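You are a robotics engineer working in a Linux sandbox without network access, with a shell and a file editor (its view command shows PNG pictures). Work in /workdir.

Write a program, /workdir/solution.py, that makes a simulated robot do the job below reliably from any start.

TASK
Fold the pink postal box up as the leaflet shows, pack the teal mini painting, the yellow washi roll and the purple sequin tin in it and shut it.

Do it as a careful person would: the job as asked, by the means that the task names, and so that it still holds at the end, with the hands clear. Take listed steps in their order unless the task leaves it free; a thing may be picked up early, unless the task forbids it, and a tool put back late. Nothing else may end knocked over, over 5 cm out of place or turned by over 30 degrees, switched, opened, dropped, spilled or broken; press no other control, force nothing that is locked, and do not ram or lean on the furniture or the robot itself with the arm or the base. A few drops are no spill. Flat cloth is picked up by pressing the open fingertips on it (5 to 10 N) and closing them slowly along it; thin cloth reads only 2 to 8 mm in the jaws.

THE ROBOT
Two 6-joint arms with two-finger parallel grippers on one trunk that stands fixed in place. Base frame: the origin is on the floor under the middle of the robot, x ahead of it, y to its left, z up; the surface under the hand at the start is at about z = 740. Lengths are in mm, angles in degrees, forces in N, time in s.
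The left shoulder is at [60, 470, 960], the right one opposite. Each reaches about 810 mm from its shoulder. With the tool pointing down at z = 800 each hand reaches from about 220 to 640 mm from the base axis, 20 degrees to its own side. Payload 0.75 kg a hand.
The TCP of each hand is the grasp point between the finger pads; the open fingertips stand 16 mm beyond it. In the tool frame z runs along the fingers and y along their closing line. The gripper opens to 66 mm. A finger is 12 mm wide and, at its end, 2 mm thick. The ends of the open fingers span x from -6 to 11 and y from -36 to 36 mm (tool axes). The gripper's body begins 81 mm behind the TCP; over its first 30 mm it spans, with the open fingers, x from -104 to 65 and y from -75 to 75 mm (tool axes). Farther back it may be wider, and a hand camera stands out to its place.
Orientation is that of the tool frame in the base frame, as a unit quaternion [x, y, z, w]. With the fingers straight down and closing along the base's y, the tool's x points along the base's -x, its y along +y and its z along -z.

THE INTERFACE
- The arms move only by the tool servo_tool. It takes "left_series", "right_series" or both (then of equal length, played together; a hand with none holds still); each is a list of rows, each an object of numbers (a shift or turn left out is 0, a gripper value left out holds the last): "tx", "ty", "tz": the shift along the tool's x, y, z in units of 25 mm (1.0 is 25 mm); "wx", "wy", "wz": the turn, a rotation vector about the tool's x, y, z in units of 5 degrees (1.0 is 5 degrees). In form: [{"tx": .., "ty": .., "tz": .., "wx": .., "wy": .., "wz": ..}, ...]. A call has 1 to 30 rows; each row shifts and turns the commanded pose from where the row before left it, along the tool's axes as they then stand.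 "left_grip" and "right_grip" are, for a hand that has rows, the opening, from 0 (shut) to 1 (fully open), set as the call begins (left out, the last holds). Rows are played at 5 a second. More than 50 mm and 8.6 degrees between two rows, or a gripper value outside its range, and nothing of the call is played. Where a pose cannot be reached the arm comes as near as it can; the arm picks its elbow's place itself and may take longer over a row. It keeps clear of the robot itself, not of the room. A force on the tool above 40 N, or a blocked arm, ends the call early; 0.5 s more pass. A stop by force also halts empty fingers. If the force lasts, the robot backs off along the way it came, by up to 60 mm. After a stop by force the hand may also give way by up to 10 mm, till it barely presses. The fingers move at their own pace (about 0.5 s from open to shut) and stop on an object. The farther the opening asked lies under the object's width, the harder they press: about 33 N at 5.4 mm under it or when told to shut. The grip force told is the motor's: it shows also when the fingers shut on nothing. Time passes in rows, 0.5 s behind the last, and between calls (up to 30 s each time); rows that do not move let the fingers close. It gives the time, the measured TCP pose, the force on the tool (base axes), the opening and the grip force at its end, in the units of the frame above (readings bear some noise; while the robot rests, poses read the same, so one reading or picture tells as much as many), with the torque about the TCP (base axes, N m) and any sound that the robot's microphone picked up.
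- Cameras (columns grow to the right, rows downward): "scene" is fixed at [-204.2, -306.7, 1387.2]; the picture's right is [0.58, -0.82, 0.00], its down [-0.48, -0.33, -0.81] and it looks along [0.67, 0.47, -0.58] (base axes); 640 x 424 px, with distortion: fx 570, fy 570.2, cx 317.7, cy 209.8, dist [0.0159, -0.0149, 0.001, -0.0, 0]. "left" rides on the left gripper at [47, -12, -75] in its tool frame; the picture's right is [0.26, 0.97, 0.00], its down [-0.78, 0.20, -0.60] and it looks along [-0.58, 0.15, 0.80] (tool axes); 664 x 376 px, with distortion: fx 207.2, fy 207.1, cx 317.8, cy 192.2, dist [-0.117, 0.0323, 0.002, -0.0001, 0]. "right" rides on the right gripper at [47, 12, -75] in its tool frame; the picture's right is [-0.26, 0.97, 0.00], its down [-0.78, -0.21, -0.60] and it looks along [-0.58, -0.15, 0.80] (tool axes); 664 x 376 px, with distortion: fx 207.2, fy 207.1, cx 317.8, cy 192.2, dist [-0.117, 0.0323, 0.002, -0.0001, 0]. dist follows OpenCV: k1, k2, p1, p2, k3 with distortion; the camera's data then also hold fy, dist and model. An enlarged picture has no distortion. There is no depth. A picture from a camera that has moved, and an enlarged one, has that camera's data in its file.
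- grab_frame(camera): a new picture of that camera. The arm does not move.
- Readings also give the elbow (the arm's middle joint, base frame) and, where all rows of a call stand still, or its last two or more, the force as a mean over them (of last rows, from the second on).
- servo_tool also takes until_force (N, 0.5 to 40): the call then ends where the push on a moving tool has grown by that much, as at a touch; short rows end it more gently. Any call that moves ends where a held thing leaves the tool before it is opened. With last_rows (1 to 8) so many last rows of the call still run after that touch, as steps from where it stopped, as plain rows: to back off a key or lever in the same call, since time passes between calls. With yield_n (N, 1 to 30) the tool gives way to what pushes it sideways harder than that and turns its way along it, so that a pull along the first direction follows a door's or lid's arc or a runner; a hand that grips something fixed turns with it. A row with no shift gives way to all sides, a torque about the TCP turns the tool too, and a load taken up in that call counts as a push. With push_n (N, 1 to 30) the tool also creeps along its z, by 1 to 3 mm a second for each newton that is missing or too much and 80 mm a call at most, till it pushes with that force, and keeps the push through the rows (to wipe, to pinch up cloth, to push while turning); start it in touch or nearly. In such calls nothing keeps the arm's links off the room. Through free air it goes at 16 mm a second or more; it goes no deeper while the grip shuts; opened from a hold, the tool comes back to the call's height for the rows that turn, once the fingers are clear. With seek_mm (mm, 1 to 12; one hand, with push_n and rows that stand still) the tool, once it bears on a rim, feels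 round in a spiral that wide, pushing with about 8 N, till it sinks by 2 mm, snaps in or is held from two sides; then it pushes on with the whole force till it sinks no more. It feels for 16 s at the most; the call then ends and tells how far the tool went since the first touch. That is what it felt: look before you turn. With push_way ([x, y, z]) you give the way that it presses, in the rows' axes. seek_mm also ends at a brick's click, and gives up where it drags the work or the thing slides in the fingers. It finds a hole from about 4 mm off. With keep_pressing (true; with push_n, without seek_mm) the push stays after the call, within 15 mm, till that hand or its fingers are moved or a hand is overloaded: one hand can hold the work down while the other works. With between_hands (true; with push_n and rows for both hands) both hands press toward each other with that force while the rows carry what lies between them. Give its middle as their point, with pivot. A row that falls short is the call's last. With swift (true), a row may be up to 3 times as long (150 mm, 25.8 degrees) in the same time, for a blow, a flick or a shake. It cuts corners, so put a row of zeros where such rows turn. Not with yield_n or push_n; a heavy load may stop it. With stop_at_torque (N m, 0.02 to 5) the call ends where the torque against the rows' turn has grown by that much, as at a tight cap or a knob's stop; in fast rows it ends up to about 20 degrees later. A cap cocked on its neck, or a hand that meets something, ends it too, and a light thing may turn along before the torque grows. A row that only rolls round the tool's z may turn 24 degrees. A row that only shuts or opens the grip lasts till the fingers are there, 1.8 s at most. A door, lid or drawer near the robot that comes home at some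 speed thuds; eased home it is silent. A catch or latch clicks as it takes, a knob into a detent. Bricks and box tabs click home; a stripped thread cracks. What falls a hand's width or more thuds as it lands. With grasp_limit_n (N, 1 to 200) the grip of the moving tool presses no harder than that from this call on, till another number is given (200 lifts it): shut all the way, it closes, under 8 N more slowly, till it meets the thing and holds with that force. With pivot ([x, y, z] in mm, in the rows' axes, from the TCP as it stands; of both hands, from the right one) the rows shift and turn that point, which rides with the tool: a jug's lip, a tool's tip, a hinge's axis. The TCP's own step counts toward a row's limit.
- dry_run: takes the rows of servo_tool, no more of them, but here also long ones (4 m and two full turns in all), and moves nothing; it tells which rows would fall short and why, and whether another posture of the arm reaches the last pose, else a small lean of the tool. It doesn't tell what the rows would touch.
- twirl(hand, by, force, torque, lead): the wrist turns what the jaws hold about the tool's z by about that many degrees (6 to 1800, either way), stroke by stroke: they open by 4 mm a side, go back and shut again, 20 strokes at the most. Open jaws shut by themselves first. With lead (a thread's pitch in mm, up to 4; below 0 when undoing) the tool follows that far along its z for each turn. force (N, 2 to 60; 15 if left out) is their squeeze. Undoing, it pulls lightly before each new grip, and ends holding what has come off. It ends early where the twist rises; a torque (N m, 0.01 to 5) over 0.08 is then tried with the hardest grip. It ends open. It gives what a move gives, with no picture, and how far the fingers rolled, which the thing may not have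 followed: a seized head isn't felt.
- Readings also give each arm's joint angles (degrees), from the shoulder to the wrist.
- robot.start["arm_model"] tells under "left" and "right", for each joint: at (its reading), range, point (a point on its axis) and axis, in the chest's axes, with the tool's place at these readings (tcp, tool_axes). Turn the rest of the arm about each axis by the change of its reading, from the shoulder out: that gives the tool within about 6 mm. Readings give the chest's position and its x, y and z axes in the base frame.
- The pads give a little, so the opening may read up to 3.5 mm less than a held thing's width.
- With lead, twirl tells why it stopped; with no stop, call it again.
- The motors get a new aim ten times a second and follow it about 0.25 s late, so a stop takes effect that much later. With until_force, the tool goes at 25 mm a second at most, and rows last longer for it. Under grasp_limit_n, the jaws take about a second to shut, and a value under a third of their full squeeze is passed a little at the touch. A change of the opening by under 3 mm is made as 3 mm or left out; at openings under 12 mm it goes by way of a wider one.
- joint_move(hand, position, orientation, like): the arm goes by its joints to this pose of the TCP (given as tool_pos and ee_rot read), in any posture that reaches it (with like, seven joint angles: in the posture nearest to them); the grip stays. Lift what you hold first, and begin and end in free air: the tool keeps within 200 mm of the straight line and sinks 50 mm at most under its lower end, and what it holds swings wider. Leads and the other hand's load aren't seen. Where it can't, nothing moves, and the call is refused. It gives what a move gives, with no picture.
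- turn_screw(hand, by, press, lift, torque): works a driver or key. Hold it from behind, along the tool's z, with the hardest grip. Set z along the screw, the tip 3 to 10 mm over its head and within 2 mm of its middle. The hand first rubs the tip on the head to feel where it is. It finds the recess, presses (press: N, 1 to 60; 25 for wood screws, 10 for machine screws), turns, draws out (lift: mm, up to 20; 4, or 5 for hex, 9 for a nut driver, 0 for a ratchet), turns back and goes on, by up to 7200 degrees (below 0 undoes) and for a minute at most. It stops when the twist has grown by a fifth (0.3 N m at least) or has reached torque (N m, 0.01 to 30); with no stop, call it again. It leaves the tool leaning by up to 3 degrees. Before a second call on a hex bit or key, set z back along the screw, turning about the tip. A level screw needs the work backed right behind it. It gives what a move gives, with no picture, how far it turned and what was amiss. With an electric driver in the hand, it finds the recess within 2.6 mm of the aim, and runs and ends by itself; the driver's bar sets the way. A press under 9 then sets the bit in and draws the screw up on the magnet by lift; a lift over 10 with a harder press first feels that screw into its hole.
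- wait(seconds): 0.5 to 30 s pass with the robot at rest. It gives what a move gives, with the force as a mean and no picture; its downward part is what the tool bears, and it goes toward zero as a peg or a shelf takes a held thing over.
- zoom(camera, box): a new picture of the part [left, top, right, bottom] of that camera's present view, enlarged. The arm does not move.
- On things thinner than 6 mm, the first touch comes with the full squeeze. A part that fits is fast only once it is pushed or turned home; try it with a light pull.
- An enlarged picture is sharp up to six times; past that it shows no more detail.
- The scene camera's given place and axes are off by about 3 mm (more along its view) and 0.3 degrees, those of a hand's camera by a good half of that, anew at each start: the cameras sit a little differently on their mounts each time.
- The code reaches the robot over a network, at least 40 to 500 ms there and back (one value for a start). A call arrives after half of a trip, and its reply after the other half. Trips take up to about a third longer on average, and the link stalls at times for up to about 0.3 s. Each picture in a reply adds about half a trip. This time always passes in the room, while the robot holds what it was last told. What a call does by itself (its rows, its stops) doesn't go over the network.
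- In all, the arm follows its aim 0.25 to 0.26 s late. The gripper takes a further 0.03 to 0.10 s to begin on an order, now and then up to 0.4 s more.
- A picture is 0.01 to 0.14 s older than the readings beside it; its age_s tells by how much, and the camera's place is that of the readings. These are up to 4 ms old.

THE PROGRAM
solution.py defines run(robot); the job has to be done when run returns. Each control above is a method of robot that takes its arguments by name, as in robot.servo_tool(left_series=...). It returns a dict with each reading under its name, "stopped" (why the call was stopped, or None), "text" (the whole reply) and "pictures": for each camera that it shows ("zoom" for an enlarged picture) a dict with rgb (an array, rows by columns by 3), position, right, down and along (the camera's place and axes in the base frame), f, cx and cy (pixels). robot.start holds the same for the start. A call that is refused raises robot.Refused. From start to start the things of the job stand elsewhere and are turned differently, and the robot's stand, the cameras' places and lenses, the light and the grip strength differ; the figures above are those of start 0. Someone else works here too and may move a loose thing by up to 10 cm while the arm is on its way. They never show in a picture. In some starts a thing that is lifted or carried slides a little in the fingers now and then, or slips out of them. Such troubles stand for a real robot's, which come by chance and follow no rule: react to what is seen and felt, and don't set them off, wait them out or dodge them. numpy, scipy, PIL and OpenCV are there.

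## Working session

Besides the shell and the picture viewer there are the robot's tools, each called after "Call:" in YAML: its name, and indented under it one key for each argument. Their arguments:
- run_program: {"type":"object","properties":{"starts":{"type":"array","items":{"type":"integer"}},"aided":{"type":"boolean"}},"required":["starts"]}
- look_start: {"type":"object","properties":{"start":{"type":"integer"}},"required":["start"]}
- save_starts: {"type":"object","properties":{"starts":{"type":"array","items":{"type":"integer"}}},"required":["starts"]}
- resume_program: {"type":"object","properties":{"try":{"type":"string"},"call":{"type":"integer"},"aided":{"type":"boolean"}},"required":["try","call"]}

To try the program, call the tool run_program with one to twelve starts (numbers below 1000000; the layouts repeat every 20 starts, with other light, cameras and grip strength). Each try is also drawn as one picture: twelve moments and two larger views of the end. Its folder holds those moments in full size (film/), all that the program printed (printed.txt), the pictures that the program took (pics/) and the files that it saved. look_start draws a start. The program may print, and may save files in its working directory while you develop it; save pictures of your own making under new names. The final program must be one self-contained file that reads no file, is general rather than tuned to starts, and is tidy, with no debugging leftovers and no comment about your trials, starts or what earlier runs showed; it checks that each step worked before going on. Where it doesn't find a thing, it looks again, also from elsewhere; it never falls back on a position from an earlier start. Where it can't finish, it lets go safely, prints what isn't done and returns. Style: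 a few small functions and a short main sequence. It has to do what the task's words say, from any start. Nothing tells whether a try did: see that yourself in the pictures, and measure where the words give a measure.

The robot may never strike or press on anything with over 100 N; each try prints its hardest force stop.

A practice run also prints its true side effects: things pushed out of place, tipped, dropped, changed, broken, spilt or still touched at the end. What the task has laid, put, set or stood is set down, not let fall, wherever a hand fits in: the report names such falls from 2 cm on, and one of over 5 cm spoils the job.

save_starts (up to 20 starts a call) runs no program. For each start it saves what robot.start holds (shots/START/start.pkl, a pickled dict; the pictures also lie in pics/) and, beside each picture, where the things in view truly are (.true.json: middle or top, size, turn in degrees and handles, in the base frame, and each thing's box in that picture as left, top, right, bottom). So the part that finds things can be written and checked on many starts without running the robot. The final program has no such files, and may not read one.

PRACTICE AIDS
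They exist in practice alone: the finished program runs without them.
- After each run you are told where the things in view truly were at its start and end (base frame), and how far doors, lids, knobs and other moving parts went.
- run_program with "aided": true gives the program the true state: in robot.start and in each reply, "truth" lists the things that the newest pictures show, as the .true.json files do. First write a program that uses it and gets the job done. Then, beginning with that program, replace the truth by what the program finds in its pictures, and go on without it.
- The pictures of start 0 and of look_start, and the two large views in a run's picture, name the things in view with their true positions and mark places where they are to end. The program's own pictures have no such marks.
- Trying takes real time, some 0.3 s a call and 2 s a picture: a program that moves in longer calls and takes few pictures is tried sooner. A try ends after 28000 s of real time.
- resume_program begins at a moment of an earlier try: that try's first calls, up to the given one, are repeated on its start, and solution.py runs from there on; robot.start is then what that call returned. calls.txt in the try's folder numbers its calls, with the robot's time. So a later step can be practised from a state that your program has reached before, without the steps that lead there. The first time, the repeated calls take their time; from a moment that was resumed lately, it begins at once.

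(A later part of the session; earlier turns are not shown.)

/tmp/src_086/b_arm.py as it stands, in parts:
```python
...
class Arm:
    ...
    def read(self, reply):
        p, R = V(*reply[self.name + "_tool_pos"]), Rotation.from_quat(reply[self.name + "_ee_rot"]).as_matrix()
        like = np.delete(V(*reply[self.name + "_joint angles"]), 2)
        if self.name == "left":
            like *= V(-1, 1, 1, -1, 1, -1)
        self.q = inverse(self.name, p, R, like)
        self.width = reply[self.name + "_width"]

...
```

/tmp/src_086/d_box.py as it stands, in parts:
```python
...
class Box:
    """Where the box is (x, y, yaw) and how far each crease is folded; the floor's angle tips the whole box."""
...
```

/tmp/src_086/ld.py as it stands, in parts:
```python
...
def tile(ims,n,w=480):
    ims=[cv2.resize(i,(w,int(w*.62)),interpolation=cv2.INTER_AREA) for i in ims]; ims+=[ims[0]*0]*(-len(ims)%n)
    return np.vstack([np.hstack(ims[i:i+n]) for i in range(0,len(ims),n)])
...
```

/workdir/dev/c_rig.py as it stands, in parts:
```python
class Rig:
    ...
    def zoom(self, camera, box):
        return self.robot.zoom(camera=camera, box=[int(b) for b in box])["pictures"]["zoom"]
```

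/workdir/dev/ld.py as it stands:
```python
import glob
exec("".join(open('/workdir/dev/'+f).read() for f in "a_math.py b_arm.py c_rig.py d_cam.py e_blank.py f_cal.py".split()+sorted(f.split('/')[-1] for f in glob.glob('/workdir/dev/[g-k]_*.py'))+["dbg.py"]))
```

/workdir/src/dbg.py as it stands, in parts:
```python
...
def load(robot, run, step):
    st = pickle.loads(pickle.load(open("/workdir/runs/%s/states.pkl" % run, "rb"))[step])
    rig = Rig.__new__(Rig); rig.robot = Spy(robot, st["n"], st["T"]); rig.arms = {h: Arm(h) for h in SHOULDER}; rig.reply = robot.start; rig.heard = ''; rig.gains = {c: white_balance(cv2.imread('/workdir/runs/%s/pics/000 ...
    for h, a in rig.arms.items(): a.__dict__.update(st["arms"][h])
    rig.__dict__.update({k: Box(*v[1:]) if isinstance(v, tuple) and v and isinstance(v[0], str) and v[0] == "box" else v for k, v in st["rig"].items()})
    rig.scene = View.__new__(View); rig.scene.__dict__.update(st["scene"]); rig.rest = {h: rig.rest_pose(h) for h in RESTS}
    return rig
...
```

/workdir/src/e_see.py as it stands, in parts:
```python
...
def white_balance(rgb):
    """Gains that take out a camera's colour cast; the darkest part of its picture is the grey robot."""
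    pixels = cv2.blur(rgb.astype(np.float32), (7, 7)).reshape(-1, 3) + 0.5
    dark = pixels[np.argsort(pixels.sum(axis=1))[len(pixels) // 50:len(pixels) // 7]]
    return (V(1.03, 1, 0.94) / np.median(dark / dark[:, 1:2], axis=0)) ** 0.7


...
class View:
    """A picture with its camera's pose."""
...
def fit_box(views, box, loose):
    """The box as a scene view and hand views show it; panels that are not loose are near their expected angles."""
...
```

View /tmp/o.png

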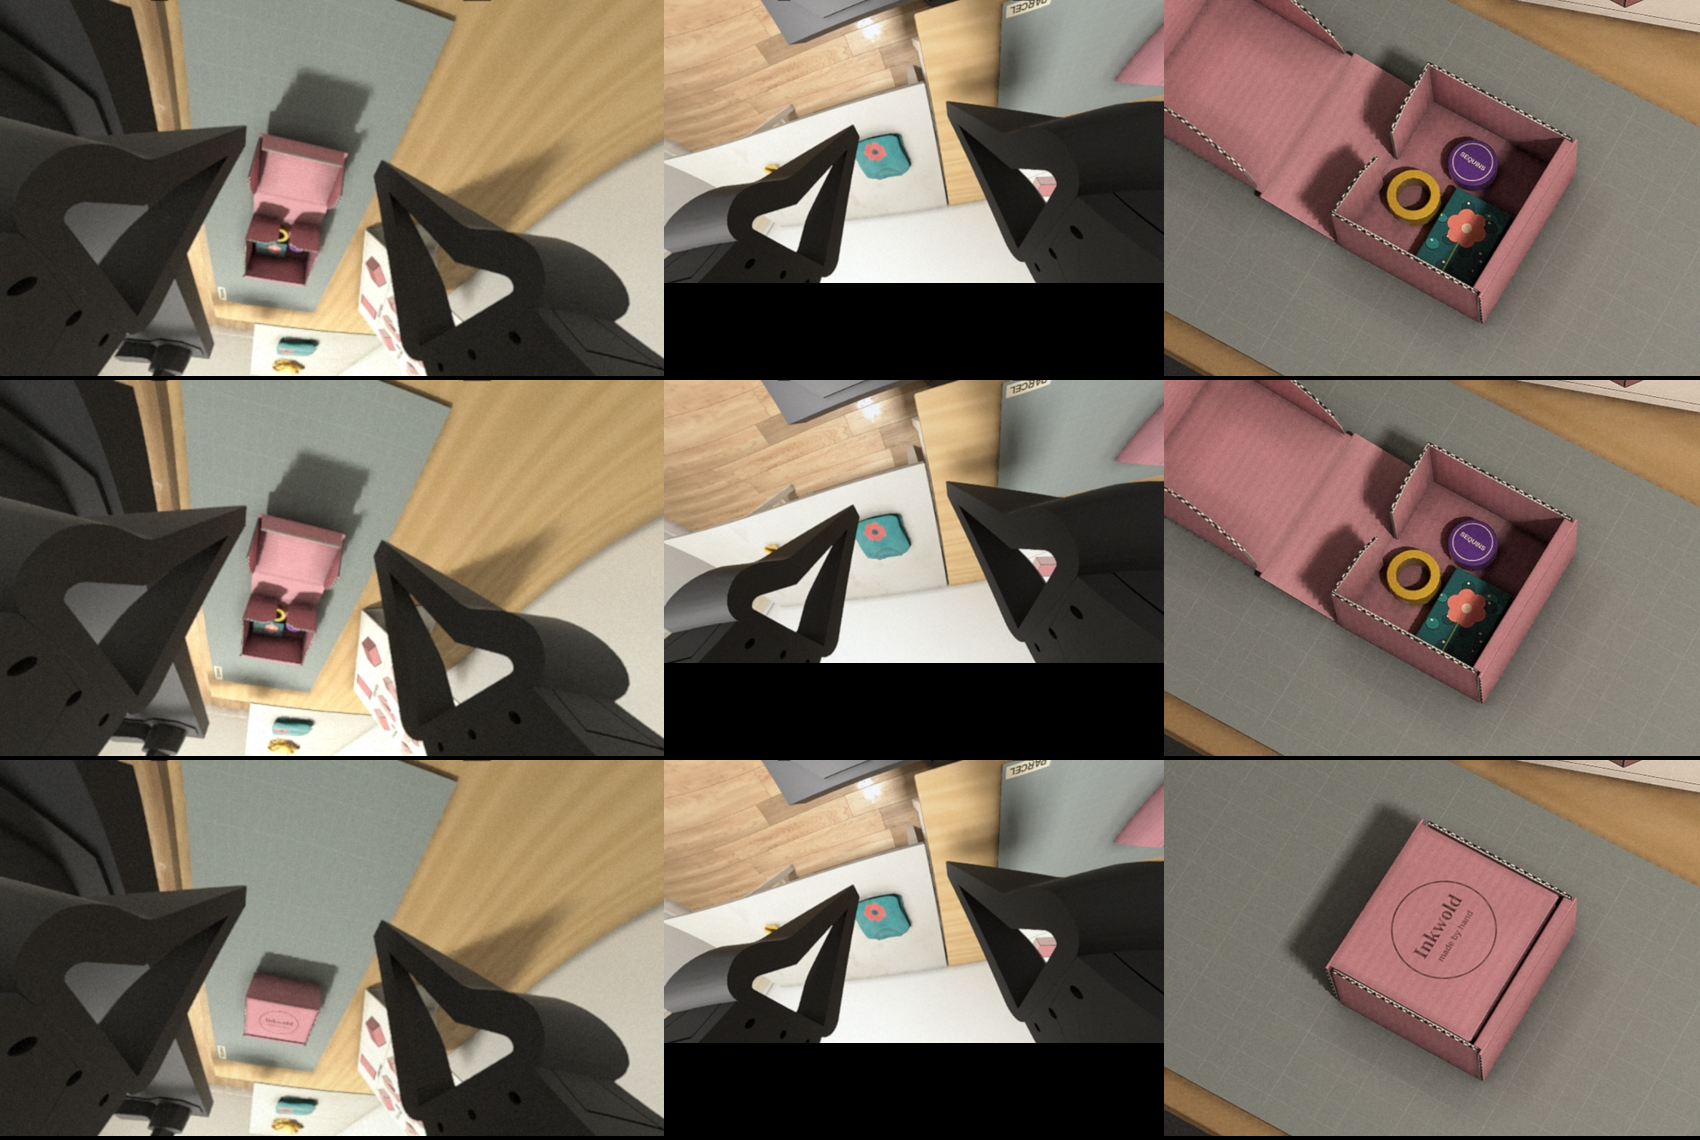

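```bash
cd /workdir/src && cat dbg.py reg.py ld.py
```

```text
# ======================================================== development hooks
import pickle, json, os, time, signal, sys, traceback
np.set_printoptions(precision=1, suppress=True, linewidth=200)
T0 = time.time(); FROM = None; UNTIL = 99; TRIES = 2; VERBOSE = False
def watchdog():
    def stop(*a): raise SystemExit("watchdog: 60 s of computing without a call")
    try: signal.signal(signal.SIGVTALRM, stop); signal.setitimer(signal.ITIMER_VIRTUAL, 60)
    except ValueError: pass
TRUE_NAME = {"near side": "left side", "far side": "right side", "near front ear": "left front ear", "far front ear": "right front ear", "near back ear": "left back ear",
             "far back ear": "right back ear", "front": "front wall", "top": "wall top", "inner": "inner wall", "back": "back wall", "lid": "lid", "flap": "lid flap",
             "near wing": "left lid wing", "far wing": "right lid wing"}
SHORT = dict(zip(TRUE_NAME, "Sn Sf efn eff ebn ebf F T I B L fl wn wf".split()))
LOG = []
def log(*a, show=False):
    line = " ".join(map(str, a)); LOG.append(line)
    if show or VERBOSE: print(line)
class Spy:
    def __init__(s, robot, n=0, T=None):
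        s.r = robot; s.n = n; s.T = T or {}; s.start = robot.start; s.Refused = robot.Refused; s.see(robot.start); s.last = {}
    def see(s, r):
        t = r.get("truth") or []; s.fresh = set()
        for t in (t if isinstance(t, list) else t.get("things", [])):
            k = t["name"].replace("pink postal box", "").strip() or "box"; s.T[k] = t; s.fresh.add(k)
        if "lid" in s.fresh and "back wall" not in s.fresh and "back wall" in s.T and s.T["box"]["tilt"] < 3:
            d = np.array(s.T["lid"]["pivot"]) - s.T["box"]["centre"]; s.T["back wall"]["now"] = np.degrees(np.arctan2(d[2], np.hypot(*d[:2]) - 66.5)); s.fresh.add("back wall")
    def changes(s):
        if "box" not in s.T: return ""
        b = s.T["box"]; now = {"box": V(*b["centre"], b["yaw"], b["tilt"])}
        now.update({SHORT[k]: V(s.T[t]["now"]) for k, t in TRUE_NAME.items() if t in s.fresh})
        now.update({n.split()[-1]: V(*s.T[n]["centre"], s.T[n]["yaw"], s.T[n]["tilt"]) for n in THINGS if n in s.fresh})
        out = {k: v for k, v in now.items() if k not in s.last or np.abs(v - s.last[k]).max() > 1.9}; s.last.update(out)
        return " ".join("%s=%s" % (k, ",".join("%.0f" % a for a in v)) for k, v in out.items())
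    def __getattr__(s, name):
        def call(**kw):
            s.n += 1
            if time.time() - T0 > 3300 or s.n > 2500: raise SystemExit("watchdog: too long")
            watchdog()
            r = getattr(s.r, name)(**kw); s.see(r)
            if name in ("grab_frame", "zoom"): return r
            f = [f for f in traceback.extract_stack()[:-1] if f.name not in ("play", "follow", "move", "grip", "wait", "swing", "bend", "release", "take", "travel", "hold_down", "park")][-1]
            hands = [h for h in SHOULDER if h + "_series" in kw]; extra = ""
            for h in hands:
                extra += " %s w%.1f f%s" % (h[0].upper(), r[h + "_width"], ",".join("%.0f" % a for a in r[h + "_contact_force"]))
                if h in AIM:
                    a = copy.copy(s.rig.arms[h]); a.read(r); e = a.true_pose()[0] - AIM[h][0]
                    if 3 < np.abs(e).max() and len(kw[h + "_series"]) < 30: extra += " e" + ",".join("%.0f" % a for a in e)
            heard = [l for l in r["text"].split("\n") if l.startswith("heard")]
            log("[%d] %s:%d%s | %s" % (s.n, f.name, f.lineno, extra, s.changes()), *heard, *([r["stopped"][:70]] if r["stopped"] else []))
            return r
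        return call
AIM = {}
_play = Rig.play
def play(self, paths, *a, **k):
    AIM.update({h: p[-1] for h, p in paths.items()}); return _play(self, paths, *a, **k)
Rig.play = play
def true_box(rig):
    sp = rig.robot; T = sp.T
    angles = {k: T[t]["now"] for k, t in TRUE_NAME.items() if t in T}
    if T["box"]["tilt"] > 8: angles["floor"] = T["box"]["tilt"]
    def res(x):
        b = Box(x, angles); r = list(b.at((0, 0, 1.5), "floor")[:2] - T["box"]["centre"][:2]) + [x[2] - T["box"]["yaw"]]
        for k, t in TRUE_NAME.items():
            if t in sp.fresh and k in ("front", "top", "inner", "lid", "flap", "near side", "far side"):
                r += list(b.at((*PANELS[k][1], 1.5), k)[:2] - T[t]["pivot"][:2])
        return r
    x = least_squares(res, V(*T["box"]["centre"][:2], T["box"]["yaw"])).x
    if "true0" not in rig.__dict__: rig.true0 = x
    return Box((*to_own(rig, V(*x[:2], 0))[:2], x[2] + rig.home.spot[2] - rig.true0[2]), angles)
def to_own(rig, p): return rig.home.at(Box(rig.true0).local(V(*p)))
LOOKS = []
def thin(v):
    v = copy.copy(v); v.hidden = np.packbits(v.maps["card"] == 0); v.maps = None; v.rgb = cv2.imencode(".png", v.rgb)[1]; return v.__dict__
_fit_box = fit_box
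def fit_box(views, box, loose):
    rig = RIG[0]; true = true_box(rig) if "box" in rig.robot.T else None
    LOOKS.append(dict(n=rig.robot.n, views=[thin(v) for v in views], box=(box.spot, box.angles), loose=loose, true=true and (true.spot, true.angles), fresh=rig.robot.fresh))
    got = _fit_box(views, box, loose)
    if true: log("[%d]   LOOK" % rig.robot.n, got.spot, "err", got.spot - true.spot, " ".join("%s=%.0f(%+.0f)" % (SHORT.get(k, k), a, a - true.angles[k]) for k, a in got.angles.items() if k in loose or abs(a - true.angles[k]) > 5))
    else: log("[%d]   LOOK" % rig.robot.n, got.spot, " ".join("%s=%.0f" % (SHORT.get(k, k), got.angles[k]) for k in loose))
    return got
_fit_thing = fit_thing
def fit_thing(view, name, middle):
    views = [view]
    rig = RIG[0]; t = rig.robot.T.get(name); true = t and V(*to_own(rig, t["centre"]), t["yaw"])
    LOOKS.append(dict(n=rig.robot.n, views=[thin(v) for v in views], name=name, middle=middle, true=true))
    got = _fit_thing(view, name, middle)
    log("[%d]   THING" % rig.robot.n, name, got, *([] if not t else ["err", got[:3] - true[:3], round((got[3] - true[3] + 90) % 180 - 90)])); return got
_spot = spot_things
def spot_things(rig, names):
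    got = _spot(rig, names); T = rig.robot.T
    log("[%d]   SPOT" % rig.robot.n, *("%s %s%s" % (n.split()[-1], m[:2], " err %s" % (m - to_own(rig, T[n]["centre"]))[:2] if n in T else "") for n, m in got.items())); return got
_cal = Arm.calibrate
def cal(self, s):
    r = _cal(self, s)
    if len(s) > 2: log("   CAL", self.name, len(s), "%.2f" % r, self.error[:6], self.error[18:21])
    return r
Arm.calibrate = cal
STATES = {}; RIG = [None]
def state_of(rig):
    pack_ = lambda v: ("box", v.spot, v.angles) if isinstance(v, Box) else v
    return pickle.dumps({"arms": {h: dict(a.__dict__) for h, a in rig.arms.items()}, "n": rig.robot.n, "clock": rig.reply["clock"], "T": rig.robot.T, "scene": dict(rig.scene.__dict__, maps=None, rgb=rig.scene.rgb[..., :0]),
          "rig": {k: pack_(v) for k, v in rig.__dict__.items() if k not in ("arms", "robot", "reply", "scene")}})
def load(robot, run, step):
    st = pickle.loads(pickle.load(open("/workdir/runs/%s/states.pkl" % run, "rb"))[step])
    rig = Rig.__new__(Rig); rig.robot = Spy(robot, st["n"], st["T"]); rig.arms = {h: Arm(h) for h in SHOULDER}; rig.reply = robot.start; rig.heard = ''; rig.gains = {c: white_balance(cv2.imread('/workdir/runs/%s/pics/000_%s.png' % (run, c))[..., ::-1]) for c in ('scene', 'left', 'right')} if 'gains' not in st['rig'] else None
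    for h, a in rig.arms.items(): a.__dict__.update(st["arms"][h])
    rig.__dict__.update({k: Box(*v[1:]) if isinstance(v, tuple) and v and isinstance(v[0], str) and v[0] == "box" else v for k, v in st["rig"].items()})
    rig.scene = View.__new__(View); rig.scene.__dict__.update(st["scene"]); rig.rest = {h: rig.rest_pose(h) for h in RESTS}
    return rig
SNAPS = []
def snap(rig, label="", hand=None, r=150):
    v = rig.picture(hand or "scene") if hand or not rig.box else rig.close_up(rig.box.at(grid((-r, r), (-r, r), (0, 120))))
    im = np.ascontiguousarray(v.rgb[..., ::-1]); cv2.putText(im, "%d %s" % (rig.robot.n, label), (5, 22), 0, .7, (0, 255, 255), 2)
    SNAPS.append(cv2.resize(im, (480, 317), interpolation=cv2.INTER_AREA)); n = 3 if len(SNAPS) <= 9 else 4
    ims = SNAPS + [SNAPS[0] * 0] * (-len(SNAPS) % n)
    cv2.imwrite("sheet.png", np.vstack([np.hstack(ims[i:i + n]) for i in range(0, len(ims), n)]))
def which(robot):
    import glob
    now = {h: Arm(h) for h in SHOULDER}; best = []
    for a in now.values(): a.read(robot.start)
    for f in sorted(glob.glob("/workdir/runs/*/states.pkl"))[-150:]:
        if f.split("/")[-2] < "077": continue
        for k, st in pickle.load(open(f, "rb")).items():
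            st = pickle.loads(st); best.append((round(sum(np.abs(st["arms"][h]["q"] - now[h].q).sum() for h in now) + (abs(st["clock"] - robot.start["clock"]) if "clock" in st else 0.3), 2), f.split("/")[-2], k))
    print("resume", sorted(best)[:2]); return min(best)[1:]
def run(robot):
    global FROM
    if FROM is None and robot.start["clock"] > 1: FROM = which(robot)
    rig = RIG[0] = load(robot, *FROM) if FROM else Rig(Spy(robot)); rig.robot.rig = rig; marks = []
    try:
        for k, (step, *details) in enumerate(STEPS):
            if FROM and k < FROM[1]: continue
            STATES[k] = state_of(rig); marks.append("%d:%d" % (k, rig.robot.n))
            if k >= UNTIL: break
            log("STEP", k, step.__name__, *details, "call", rig.robot.n, "clock", rig.reply["clock"])
            for i in range(TRIES):
                try: step(rig, *details); break
                except (Failed, robot.Refused) as e:
                    f = [f for f in traceback.extract_tb(e.__traceback__) if f.name not in ("play", "follow", "move", "grip", "check_stop", "check_width", "run")]
                    log("FAILED [%d] step" % rig.robot.n, k, *details, "/".join("%s:%d" % (x.name, x.lineno) for x in f), str(e)[:110], show=True); snap(rig, step.__name__); snap(rig, "", "left"); snap(rig, "", "right")
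                    if i + 1 < TRIES: let_go(rig)
            else: break
            if k == 0 and "box" in rig.robot.T: true_box(rig)
        else: let_go(rig); snap(rig, "end", r=110); log("DONE", show=True)
    except Exception: print("".join(l[:200] for l in traceback.format_exc().splitlines(True)[-9:] if "^^^" not in l))
    finally:
        pickle.dump(STATES, open("states.pkl", "wb")); pickle.dump(LOOKS, open("looks.pkl", "wb")); open("log.txt", "w").write("\n".join(LOG) + "\n")
        print("steps", *marks, "END call", rig.robot.n, "real %.0f s" % (time.time() - T0))
exec(open('relook.py').read())
import re
E=[];TH=[];t0=time.process_time()
for run in sum([sorted(glob.glob('/workdir/runs/%s*'%p)) for p in sys.argv[1:]],[]):
    run=run.split('/')[-1]; G=gains_of(run); log=open('/workdir/runs/%s/log.txt'%run).read()
    for L in looks(run):
        if L["true"] is None: continue
        if "name" in L:
            hand="left" if os.path.exists('/workdir/runs/%s/pics/%03d_left.png'%(run,L["n"])) else "right" if os.path.exists('/workdir/runs/%s/pics/%03d_right.png'%(run,L["n"])) else {"L":"left","R":"right"}[re.search(r"\[%d\] \S+ ([LR])"%(L["n"]-1),log).group(1)]
            try: e=fit_thing(views_of(L,[G[hand]])[0],L["name"],L["middle"])-L["true"]; e[3]=0 if is_round(L["name"]) else (e[3]+90)%180-90
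            except Failed as x: print(run,L["n"],x); continue
            TH.append(e)
            if np.any(np.abs(e)>(4,4,6,5)): print(run,L["n"],L["name"],e)
            continue
        t=Box(*L["true"])
        try: g=fit_box(views_of(L,G.values()),Box(*L["box"]),L["loose"])
        except Failed as x: print(run,L["n"],x); continue
        e=g.spot-t.spot; a={k:round(g.angles[k]-t.angles[k]) for k in L["loose"]}; E.append([*e,max(map(abs,a.values()))])
        if np.any(np.abs(E[-1])>(3,3,1.2,6)): print(run,L["n"],e,a)
print(len(E),np.sqrt(np.mean(np.square(E),0)),len(TH),np.sqrt(np.mean(np.square(TH),0)),(time.process_time()-t0)/len(E))
import glob, pickle, json, time, sys, os
for _f in sorted(glob.glob('/workdir/src/[a-m]_*.py')): exec(compile(open(_f).read(), _f, "exec"))
np.set_printoptions(precision=1, suppress=True, linewidth=200)
def true_things(s,cam="scene"):
    d=json.load(open(glob.glob('/workdir/shots/%d/pics/*%s.true.json'%(s,cam))[0])); return {t["name"]:t for t in (d if isinstance(d,list) else d['things'])}
def shot(s): return pickle.load(open('/workdir/shots/%d/start.pkl'%s,'rb'))
def tile(ims,n,w=480):
    ims=[cv2.resize(i,(w,int(w*.62)),interpolation=cv2.INTER_AREA) for i in ims]; ims+=[ims[0]*0]*(-len(ims)%n)
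    return np.vstack([np.hstack(ims[i:i+n]) for i in range(0,len(ims),n)])
def painted(v):
    im=np.ascontiguousarray(v.rgb[...,::-1])//2
    im[v.maps["card"]>0]=(200,120,255); im[v.maps["card"]==0]=0
    for n,c in (("teal mini painting",(255,255,0)),("yellow washi roll",(0,255,255)),("purple sequin tin",(255,0,90))): im[v.maps[n]>0]=c
    return im
```

```bash
cd /workdir && python3 - <<'E'
from PIL import Image
d='runs/092_start1008/'
W=Image.new('RGB',(1700,900))
a=Image.open(d+'pics/528_left.png').convert('RGB'); W.paste(a,(0,0))
b=Image.open(d+'pics/530_zoom.png').convert('RGB'); print(b.size); W.paste(b,(0,380))
c=Image.open(d+'film/10_1098s.png').convert('RGB'); print(c.size); c=c.crop((120,50,420,280)).resize((1000,766),Image.LANCZOS); W.paste(c,(680,0))
W.save('/tmp/o.png')
E
cat runs/092_start1008/pics/530_zoom.json; cat runs/092_start1008/pics/551_zoom.json
```

```text
(640, 422)
(640, 400)
{"position": [-18.2, -87.3, 2130.6], "right": [0.4913, -0.871, 0.0], "down": [-0.8349, -0.4709, -0.2851], "along": [0.2483, 0.1401, -0.9585], "f": 1616.9, "cx": 491.9, "cy": 382.0, "age_s": 0.134}{"position": [-18.2, -87.3, 2130.6], "right": [0.4913, -0.871, 0.0], "down": [-0.8349, -0.4709, -0.2851], "along": [0.2483, 0.1401, -0.9585], "f": 2076.1, "cx": 420.8, "cy": 370.5, "age_s": 0.112}
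```

View /tmp/o.png

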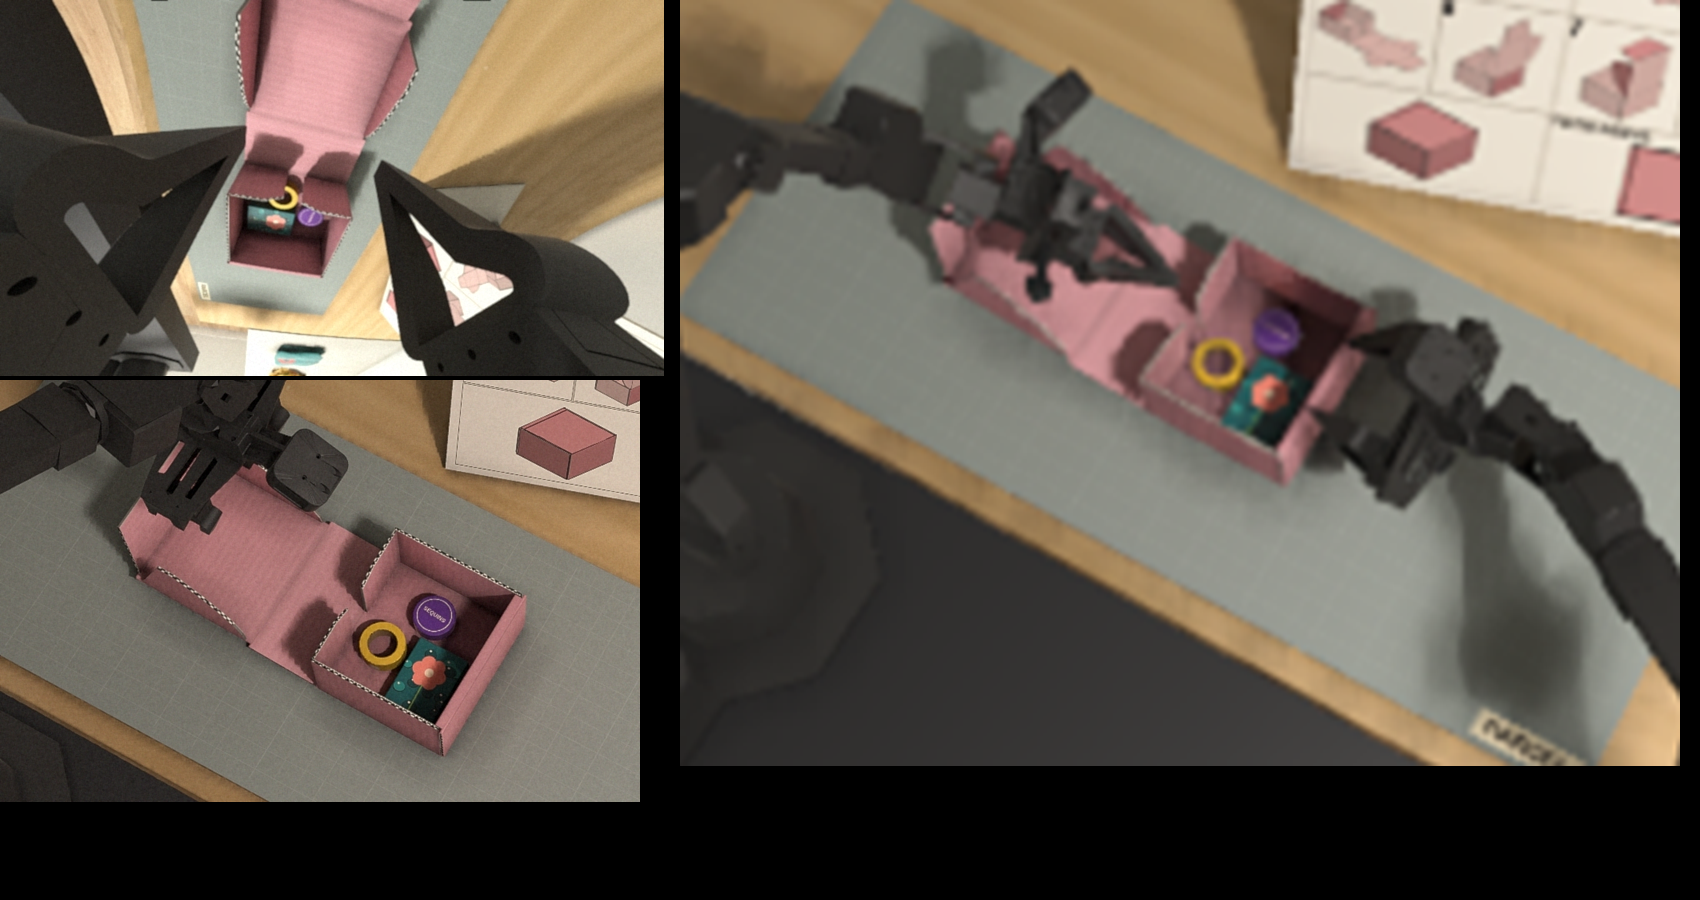

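```bash
cd /workdir && for r in runs/087_* runs/091_*; do echo -n "$r "; awk '/^STEP 19/{f=1} f&&/LOOK/{print; exit}' $r/log.txt; echo; done | grep LOOK; for r in runs/091_*; do echo "$r"; awk '/^STEP 14/{f=1} f&&/LOOK/{print}' $r/log.txt | sed 's/.*\] //' | tr '\n' '|'; echo; done
```

```text
runs/087_start59 [468]   LOOK [372.1 220.8  -0.9] err [ 0.1  0.8 -0.2] T=76(-6) B=17(-1) L=-0(+0) fl=71(+1)
runs/087_start60 [467]   LOOK [401.2 220.8  -0.4] err [ 0.1  0.8 -0.2] T=76(-6) B=15(-1) L=-1(+0) fl=71(+1) eff=83(-7)
runs/087_start63 [498]   LOOK [399.1 220.1  -0.1] err [ 0.4 -1.5  0.1] F=84(-6) T=73(-9) B=7(-0) L=-0(+1) fl=73(+0)
runs/087_start66 [489]   LOOK [400.3 194.4   0.2] err [0.4 1.1 0. ] T=76(-6) B=16(-1) L=0(+1) fl=71(+0) efn=84(-6) eff=81(-9)
runs/087_start69 [483]   LOOK [361.7 220.   -0.1] err [-0.6  0.7 -0.3] T=75(-7) B=16(-1) L=0(+1) fl=71(+1) efn=85(-5) eff=82(-7)
runs/087_start70 [508]   LOOK [364.  220.7  -0.4] err [0.7 1.1 0. ] T=75(-6) B=16(-1) L=0(+1) fl=71(+0) efn=83(-7) eff=83(-7)
runs/087_start71 [465]   LOOK [361.7 220.1  -0.3] err [ 0.7  0.9 -0. ] T=76(-5) B=15(-1) L=0(+1) fl=71(+0) efn=84(-6) eff=83(-7)
runs/087_start77 [492]   LOOK [359.8 222.5  -0.4] err [1.  1.5 0. ] T=76(-7) B=15(-2) L=2(+2) fl=69(-1) efn=81(-8) eff=81(-8)
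runs/091_start104 [466]   LOOK [399.9 220.4  -0.4] err [ 0.2  0.1 -0.1] T=74(-7) B=15(-1) L=-0(+0) fl=72(+0) efn=80(-9) eff=79(-11)
runs/091_start113 [486]   LOOK [403.1 222.   -0.4] err [1.1 1.1 0.1] T=77(-6) B=16(-1) L=1(+2) fl=71(+0) efn=82(-7) eff=83(-7)
runs/091_start114 [508]   LOOK [401.3 219.8  -0.4] err [-0.1  0.5 -0.3] T=75(-6) B=13(-1) L=-0(+1) fl=73(+1) efn=83(-6) eff=83(-7)
runs/091_start115 [509]   LOOK [400.3 194.1  -0.5] err [ 0.1  0.5 -0.2] B=15(-1) L=-1(+0) fl=72(+1) efn=84(-5) eff=83(-7)
runs/091_start116 [504]   LOOK [397.9 222.9   0.2] err [0.3 1.4 0.6] T=72(-10) B=14(-0) L=-1(+0) fl=70(+1) eff=84(-5)
runs/091_start118 [468]   LOOK [400.4 218.6   0.2] err [ 0.6  0.9 -0.1] T=76(-6) B=13(-1) L=1(+1) fl=73(+0) efn=84(-6) eff=81(-9)
runs/091_start137 [509]   LOOK [359.  221.5  -0.1] err [-0.1  0.3 -0.2] T=75(-6) B=17(-1) L=-0(+0) fl=71(+1) efn=84(-6) eff=83(-6)
runs/091_start142 [500]   LOOK [399.9 219.8   0.1] err [ 1.  -0.   0.1] F=84(-5) T=72(-10) B=7(-1) L=0(+1) fl=73(+1) efn=84(-6)
runs/091_start45 [501]   LOOK [399.2 217.7  -0.3] err [-0.8  1.6 -0.6] T=11(-69) I=75(-25) B=18(+0) L=-0(+0) fl=71(+1) eff=81(-9)
runs/091_start104
B=32(+4) L=-4(-4) fl=-21(+1) efn=82(-8) eff=80(-10)|B=16(-1) L=0(+1) fl=72(+1) efn=82(-8) eff=79(-10)|B=16(-1) efn=82(-8) eff=79(-10)|T=76(-5) B=16(-1) efn=81(-8) eff=79(-11)|T=76(-6) B=16(-1) efn=81(-8) eff=79(-11)|T=75(-6) B=16(-1) efn=81(-9) eff=79(-11)|T=74(-7) B=15(-1) L=-0(+0) fl=72(+0) efn=80(-9) eff=79(-11)|T=74(-10) L=92(-0) efn=81(-9) eff=79(-11)|
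runs/091_start110

runs/091_start113
B=32(-2) L=-2(+1) fl=-23(-0) efn=84(-5) eff=83(-6)|B=19(-2) L=2(+2) fl=70(+0) efn=84(-6) eff=83(-6)|B=19(-1) efn=84(-6) eff=84(-6)|B=16(-1) efn=83(-6) eff=83(-6)|B=16(-1) efn=83(-7) eff=83(-6)|T=77(-5) B=16(-1) efn=82(-7) eff=83(-7)|T=77(-6) B=16(-1) L=1(+2) fl=71(+0) efn=82(-7) eff=83(-7)|T=76(-8) L=91(-2) efn=83(-7) eff=83(-6)|
runs/091_start114
B=32(+5) L=-3(-3) fl=-22(+0)|B=16(-0) L=-1(-0) fl=72(+0)|B=15(-0)|B=14(-1) eff=85(-5)|B=14(-1) efn=84(-5) eff=84(-6)|T=76(-5) B=14(-1) efn=84(-6) eff=84(-6)|T=75(-6) B=14(-1) efn=84(-6) eff=83(-6)|T=75(-6) B=13(-1) L=-0(+1) fl=73(+1) efn=83(-6) eff=83(-7)|T=74(-20) I=98(+13) L=90(-3) efn=84(-6) eff=83(-6)|
runs/091_start115
B=29(+0) L=-0(+0) fl=-24(-1)|B=19(-0) L=-0(-0) fl=71(+0)|B=19(-0)|B=16(-1) eff=84(-5)|B=15(-1) eff=83(-6)|B=15(-1) eff=83(-7)|B=15(-1) L=-1(+0) fl=72(+1) efn=84(-5) eff=83(-7)|T=75(-19) I=98(+13) L=90(-3) eff=83(-6)|
runs/091_start116
F=82(-8) B=38(+12) L=-7(-7) fl=-25(-2)|F=84(-5) T=76(-5) B=17(+2) L=-4(-3) fl=71(+2)|T=75(-6) B=17(+2)|T=74(-7) B=16(+1)|T=74(-8) B=15(+1)|T=73(-9) B=15(+0) eff=85(-5)|T=72(-10) B=14(-0) L=-1(+0) fl=70(+1) eff=84(-5)|T=71(-24) I=97(+12) L=91(-2) eff=85(-5)|
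runs/091_start118
B=33(+6) L=-4(-4) fl=-22(+1) efn=84(-5) eff=78(-12)|B=14(-1) L=1(+1) fl=73(+1) efn=84(-5) eff=78(-11)|B=14(-1) efn=84(-6) eff=79(-11)|B=14(-1) efn=84(-6) eff=79(-10)|B=14(-1) efn=84(-6) eff=80(-10)|T=77(-5) B=14(-1) efn=84(-6) eff=80(-9)|T=76(-6) B=13(-1) L=1(+1) fl=73(+0) efn=84(-6) eff=81(-9)|T=76(-19) I=98(+13) L=94(+2) eff=81(-9)|
runs/091_start137
B=31(-3) L=1(+2) fl=-23(+0) efn=84(-6) eff=85(-5)|B=21(-0) L=-0(-0) fl=71(+0)|B=21(-0)|B=17(-0) eff=85(-5)|B=17(-1) efn=85(-5) eff=84(-5)|B=17(-1) efn=84(-5) eff=84(-6)|B=17(-1) efn=84(-5) eff=84(-6)|T=76(-5) B=16(-1) efn=84(-5) eff=84(-6)|T=75(-6) B=17(-1) L=-0(+0) fl=71(+1) efn=84(-6) eff=83(-6)|T=75(-20) I=98(+13) L=88(-5) efn=84(-6) eff=83(-6)|
runs/091_start142
F=83(-6) T=78(-5) B=36(+12) L=-8(-8) fl=-22(-1)|F=83(-6) T=77(-6) B=7(-1) L=-1(+0) fl=73(+1)|F=83(-6) T=76(-7) B=7(-1)|F=84(-6) T=75(-7) B=8(+0)|F=84(-6) T=74(-8) B=7(-1)|F=84(-6) T=73(-9) B=7(-1)|F=84(-5) T=72(-10) B=7(-1) L=0(+1) fl=73(+1) efn=84(-6)|F=84(-5) T=72(-12) L=93(+1) efn=84(-6)|
runs/091_start45
T=10(-71) I=73(-26) B=34(+0) L=-2(-0) fl=-23(-0) eff=85(-5)|T=11(-69) I=74(-26) B=20(+0) L=0(+0) fl=72(+0) eff=84(-6)|T=11(-69) I=74(-26) B=20(+0) eff=84(-6)|T=11(-69) I=74(-25) B=18(+0) eff=83(-7)|T=11(-69) I=74(-25) B=18(+1) eff=82(-7)|T=11(-69) I=75(-25) B=18(+1) eff=82(-8)|T=11(-69) I=75(-25) B=18(+0) L=-0(+0) fl=71(+1) eff=81(-9)|T=12(-68) I=76(-24) L=89(-2) eff=81(-9)|
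```

```bash
cd /workdir/src && cat > t4.py <<'E'
exec(open('ld.py').read())
def vw(run,n):
    d=json.load(open('/workdir/runs/%s/pics/%s.json'%(run,n))); d['rgb']=cv2.imread('/workdir/runs/%s/pics/%s.png'%(run,n))[...,::-1]
    cam={'zoom':'scene'}.get(n.split('_')[1],n.split('_')[1])
    return View(d,white_balance(cv2.imread('/workdir/runs/%s/pics/000_%s.png'%(run,cam))[...,::-1]))
run='092_start1008'
A={"near side":89,"far side":89,"front":90,"top":81,"inner":98,"near front ear":90,"far front ear":90,"near back ear":88,"far back ear":88,"near wing":90,"far wing":90,"flap":60,"back":20,"lid":3}
for f in sorted(glob.glob('/workdir/runs/%s/pics/*zoom.png'%run))[-8:-1]:
    v=vw(run,f.split('/')[-1][:-4])
    try:
        b=fit_box([v],Box((405,222,0),A),("back","lid","flap")); print(f[-12:],b.spot,{k:round(b.angles[k]) for k in ("back","lid","flap")})
    except Failed as e: print(f,e)
E
python3 t4.py
```

```text
412_zoom.png [394.4 220.3  -0.4] {'back': 6, 'lid': -2, 'flap': 59}
447_zoom.png [394.3 220.2  -0.4] {'back': 6, 'lid': -2, 'flap': 59}
480_zoom.png [394.3 220.4  -0.6] {'back': 5, 'lid': -1, 'flap': 61}
497_zoom.png [394.2 220.5  -0.5] {'back': 6, 'lid': -2, 'flap': 59}
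530_zoom.png [394.2 220.3  -0.5] {'back': 5, 'lid': -2, 'flap': 59}
551_zoom.png [393.8 220.8  -0.6] {'back': 9, 'lid': -3, 'flap': 61}
558_zoom.png [393.9 220.8  -0.5] {'back': 9, 'lid': -3, 'flap': 60}
```

```bash
cd /workdir/src && ALL=1 NOITEM=1 ./lg 091_start142 14 40; ALL=1 NOITEM=1 ./lg 091_start137 14 40;  ALL=1 NOITEM=1 ./lg 091_start142 11 40; ls ../runs/091_start110/pics | head -40; python3 - <<'E'
exec(open('ld.py').read())
fs=sorted(glob.glob('/workdir/runs/091_start110/pics/*left.png'))[:5]+['/workdir/runs/091_start110/pics/000_right.png']
cv2.imwrite('/tmp/o.png',tile([cv2.imread(f) for f in fs],3,600))
E
```

```text
STEP 14 fold_flap call 336 clock 836.9
[337] take_front:1235 R w8.3 f9,13,1
[341]   LOOK [402.   73.    1.2] err [-1.4  7.6 -0.5] F=83(-6) T=78(-5) B=36(+12) L=-8(-8) fl=-22(-1)
[342] fold_flap:1297 L w65.6 f-11,-4,7
[343] fold_flap:1297 L w65.6 f12,3,-10
[344] fold_flap:1297 L w1.9 f11,5,-4
[345] fold_flap:1299 L w1.9 f-13,5,1 | box=413,68,755,2,5 fl=65
[346] fold_flap:1299 L w1.9 f-14,12,4 | fl=141
[347] fold_flap:1299 L w1.9 f14,-6,-2 | fl=83
[348] fold_flap:1299 L w1.9 f16,-6,-1 | fl=74
[349] fold_flap:1300 L w15.8 f15,-6,-2
[350] fold_flap:1300 L w15.8 f-1,-0,-8
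[351] fold_flap:1301 R w30.4 f9,14,-2 | box=412,69,749,2,0
[352] fold_flap:1301 R w30.4 f12,16,-6 e0,1,-7
[353] fold_flap:1302 R w30.4 f3,3,-4 | B=8
[357]   LOOK [401.9  71.3   1.7] err [ 0.4  0.5 -0.1] F=83(-6) T=77(-6) B=7(-1) L=-1(+0) fl=73(+1)
STEP 14 fold_flap call 329 clock 779.6
[330] take_front:1235 R w8.3 f-12,-17,3
[334]   LOOK [398.2  70.8   2.2] err [ 0.3 -2.5  0. ] B=31(-3) L=1(+2) fl=-23(+0) efn=84(-6) eff=85(-5)
[335] fold_flap:1297 L w66.0 f-9,-3,6
[336] fold_flap:1297 L w66.0 f10,3,-10
[337] fold_flap:1297 L w1.9 f7,3,-2
[338] fold_flap:1299 L w1.9 f-12,7,1 | B=21 fl=63
[339] fold_flap:1299 L w1.9 f-9,14,5 | box=402,70,750,2,1 B=6 fl=139
[340] fold_flap:1299 L w1.9 f14,-7,-2 | B=20 fl=79
[341] fold_flap:1299 L w1.9 f12,-6,-1 | B=23 fl=70
[342] fold_flap:1300 L w15.8 f12,-5,-2 | B=20
[343] fold_flap:1300 L w15.8 f-0,-0,-7
[344] fold_flap:1301 R w30.4 f-8,-14,0
[345] fold_flap:1301 R w30.4 f10,17,-4
[346] fold_flap:1302 R w30.4 f-8,6,-5
[350]   LOOK [397.8  71.4   2.3] err [-0.2 -0.7 -0. ] B=21(-0) L=-0(-0) fl=71(+0)
STEP 11 fold_back call 266 clock 669.4
[270]   LOOK [398.7  62.2   0.1] err [ 0.7 -0.4  0.1] B=0(+0)
[271] take_front:1231 R w35.7 f-7,-12,3 e-5,1,-3
[272] take_front:1231 R w35.7 f-10,-14,4
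[273] take_front:1231 R w8.5 f-5,-9,3 | box=410,60,753,0,3 T=82 I=98 B=-2
[274] take_front:1235 R w8.5 f-9,-16,2
[278]   LOOK [401.3  61.6  -1.3] err [0.6 1.9 0.1] B=4(+7)
[279] tuck_ears:1251 L w50.0 f3,-1,5
[280] tuck_ears:1252 L w50.0 f12,-8,-6 | box=412,59,754,-1,4
[281] fold_back:1263 L w50.0 f0,1,-8
[282] fold_back:1264 R w8.3 f8,9,-5 | box=412,51,785,-1,33
[285]   LOOK [402.6  63.1  -1.2] err [ 1.5 -0.8  0. ] floor=30(-3)
[286] fold_back:1266 L w66.0 f2,2,6
[287] fold_back:1266 L w66.0 f-10,3,3
[288] fold_back:1266 L w1.9 f-9,1,4
[289] fold_back:1267 L w1.9 f-7,12,-0 R w8.3 f-10,-17,2 | box=413,59,751,0,1 B=84 L=8
[290] fold_back:1268
[291] fold_back:1269 L w1.9 f3,-3,6 | B=39 L=1
[292] fold_back:1270 L w15.8 f3,-2,5
[293] fold_back:1270 L w15.8 f4,-2,-8
[297]   LOOK [403.   62.4  -0.8] err [ 0.8  2.3 -0. ] B=39(+3) L=-3(-3)
000_left.json
000_left.png
000_right.json
000_right.png
000_scene.json
000_scene.png
003_scene.json
003_scene.png
004_scene.json
004_scene.png
005_zoom.json
005_zoom.png
007_left.json
007_left.png
010_left.json
010_left.png
012_left.json
012_left.png
015_left.json
015_left.png
018_left.json
018_left.png
021_left.json
021_left.png
024_left.json
024_left.png
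026_left.json
026_left.png
027_zoom.json
027_zoom.png
028_left.json
028_left.png
029_right.json
029_right.png
037_scene.json
037_scene.png
038_scene.json
038_scene.png
039_zoom.json
039_zoom.png
```

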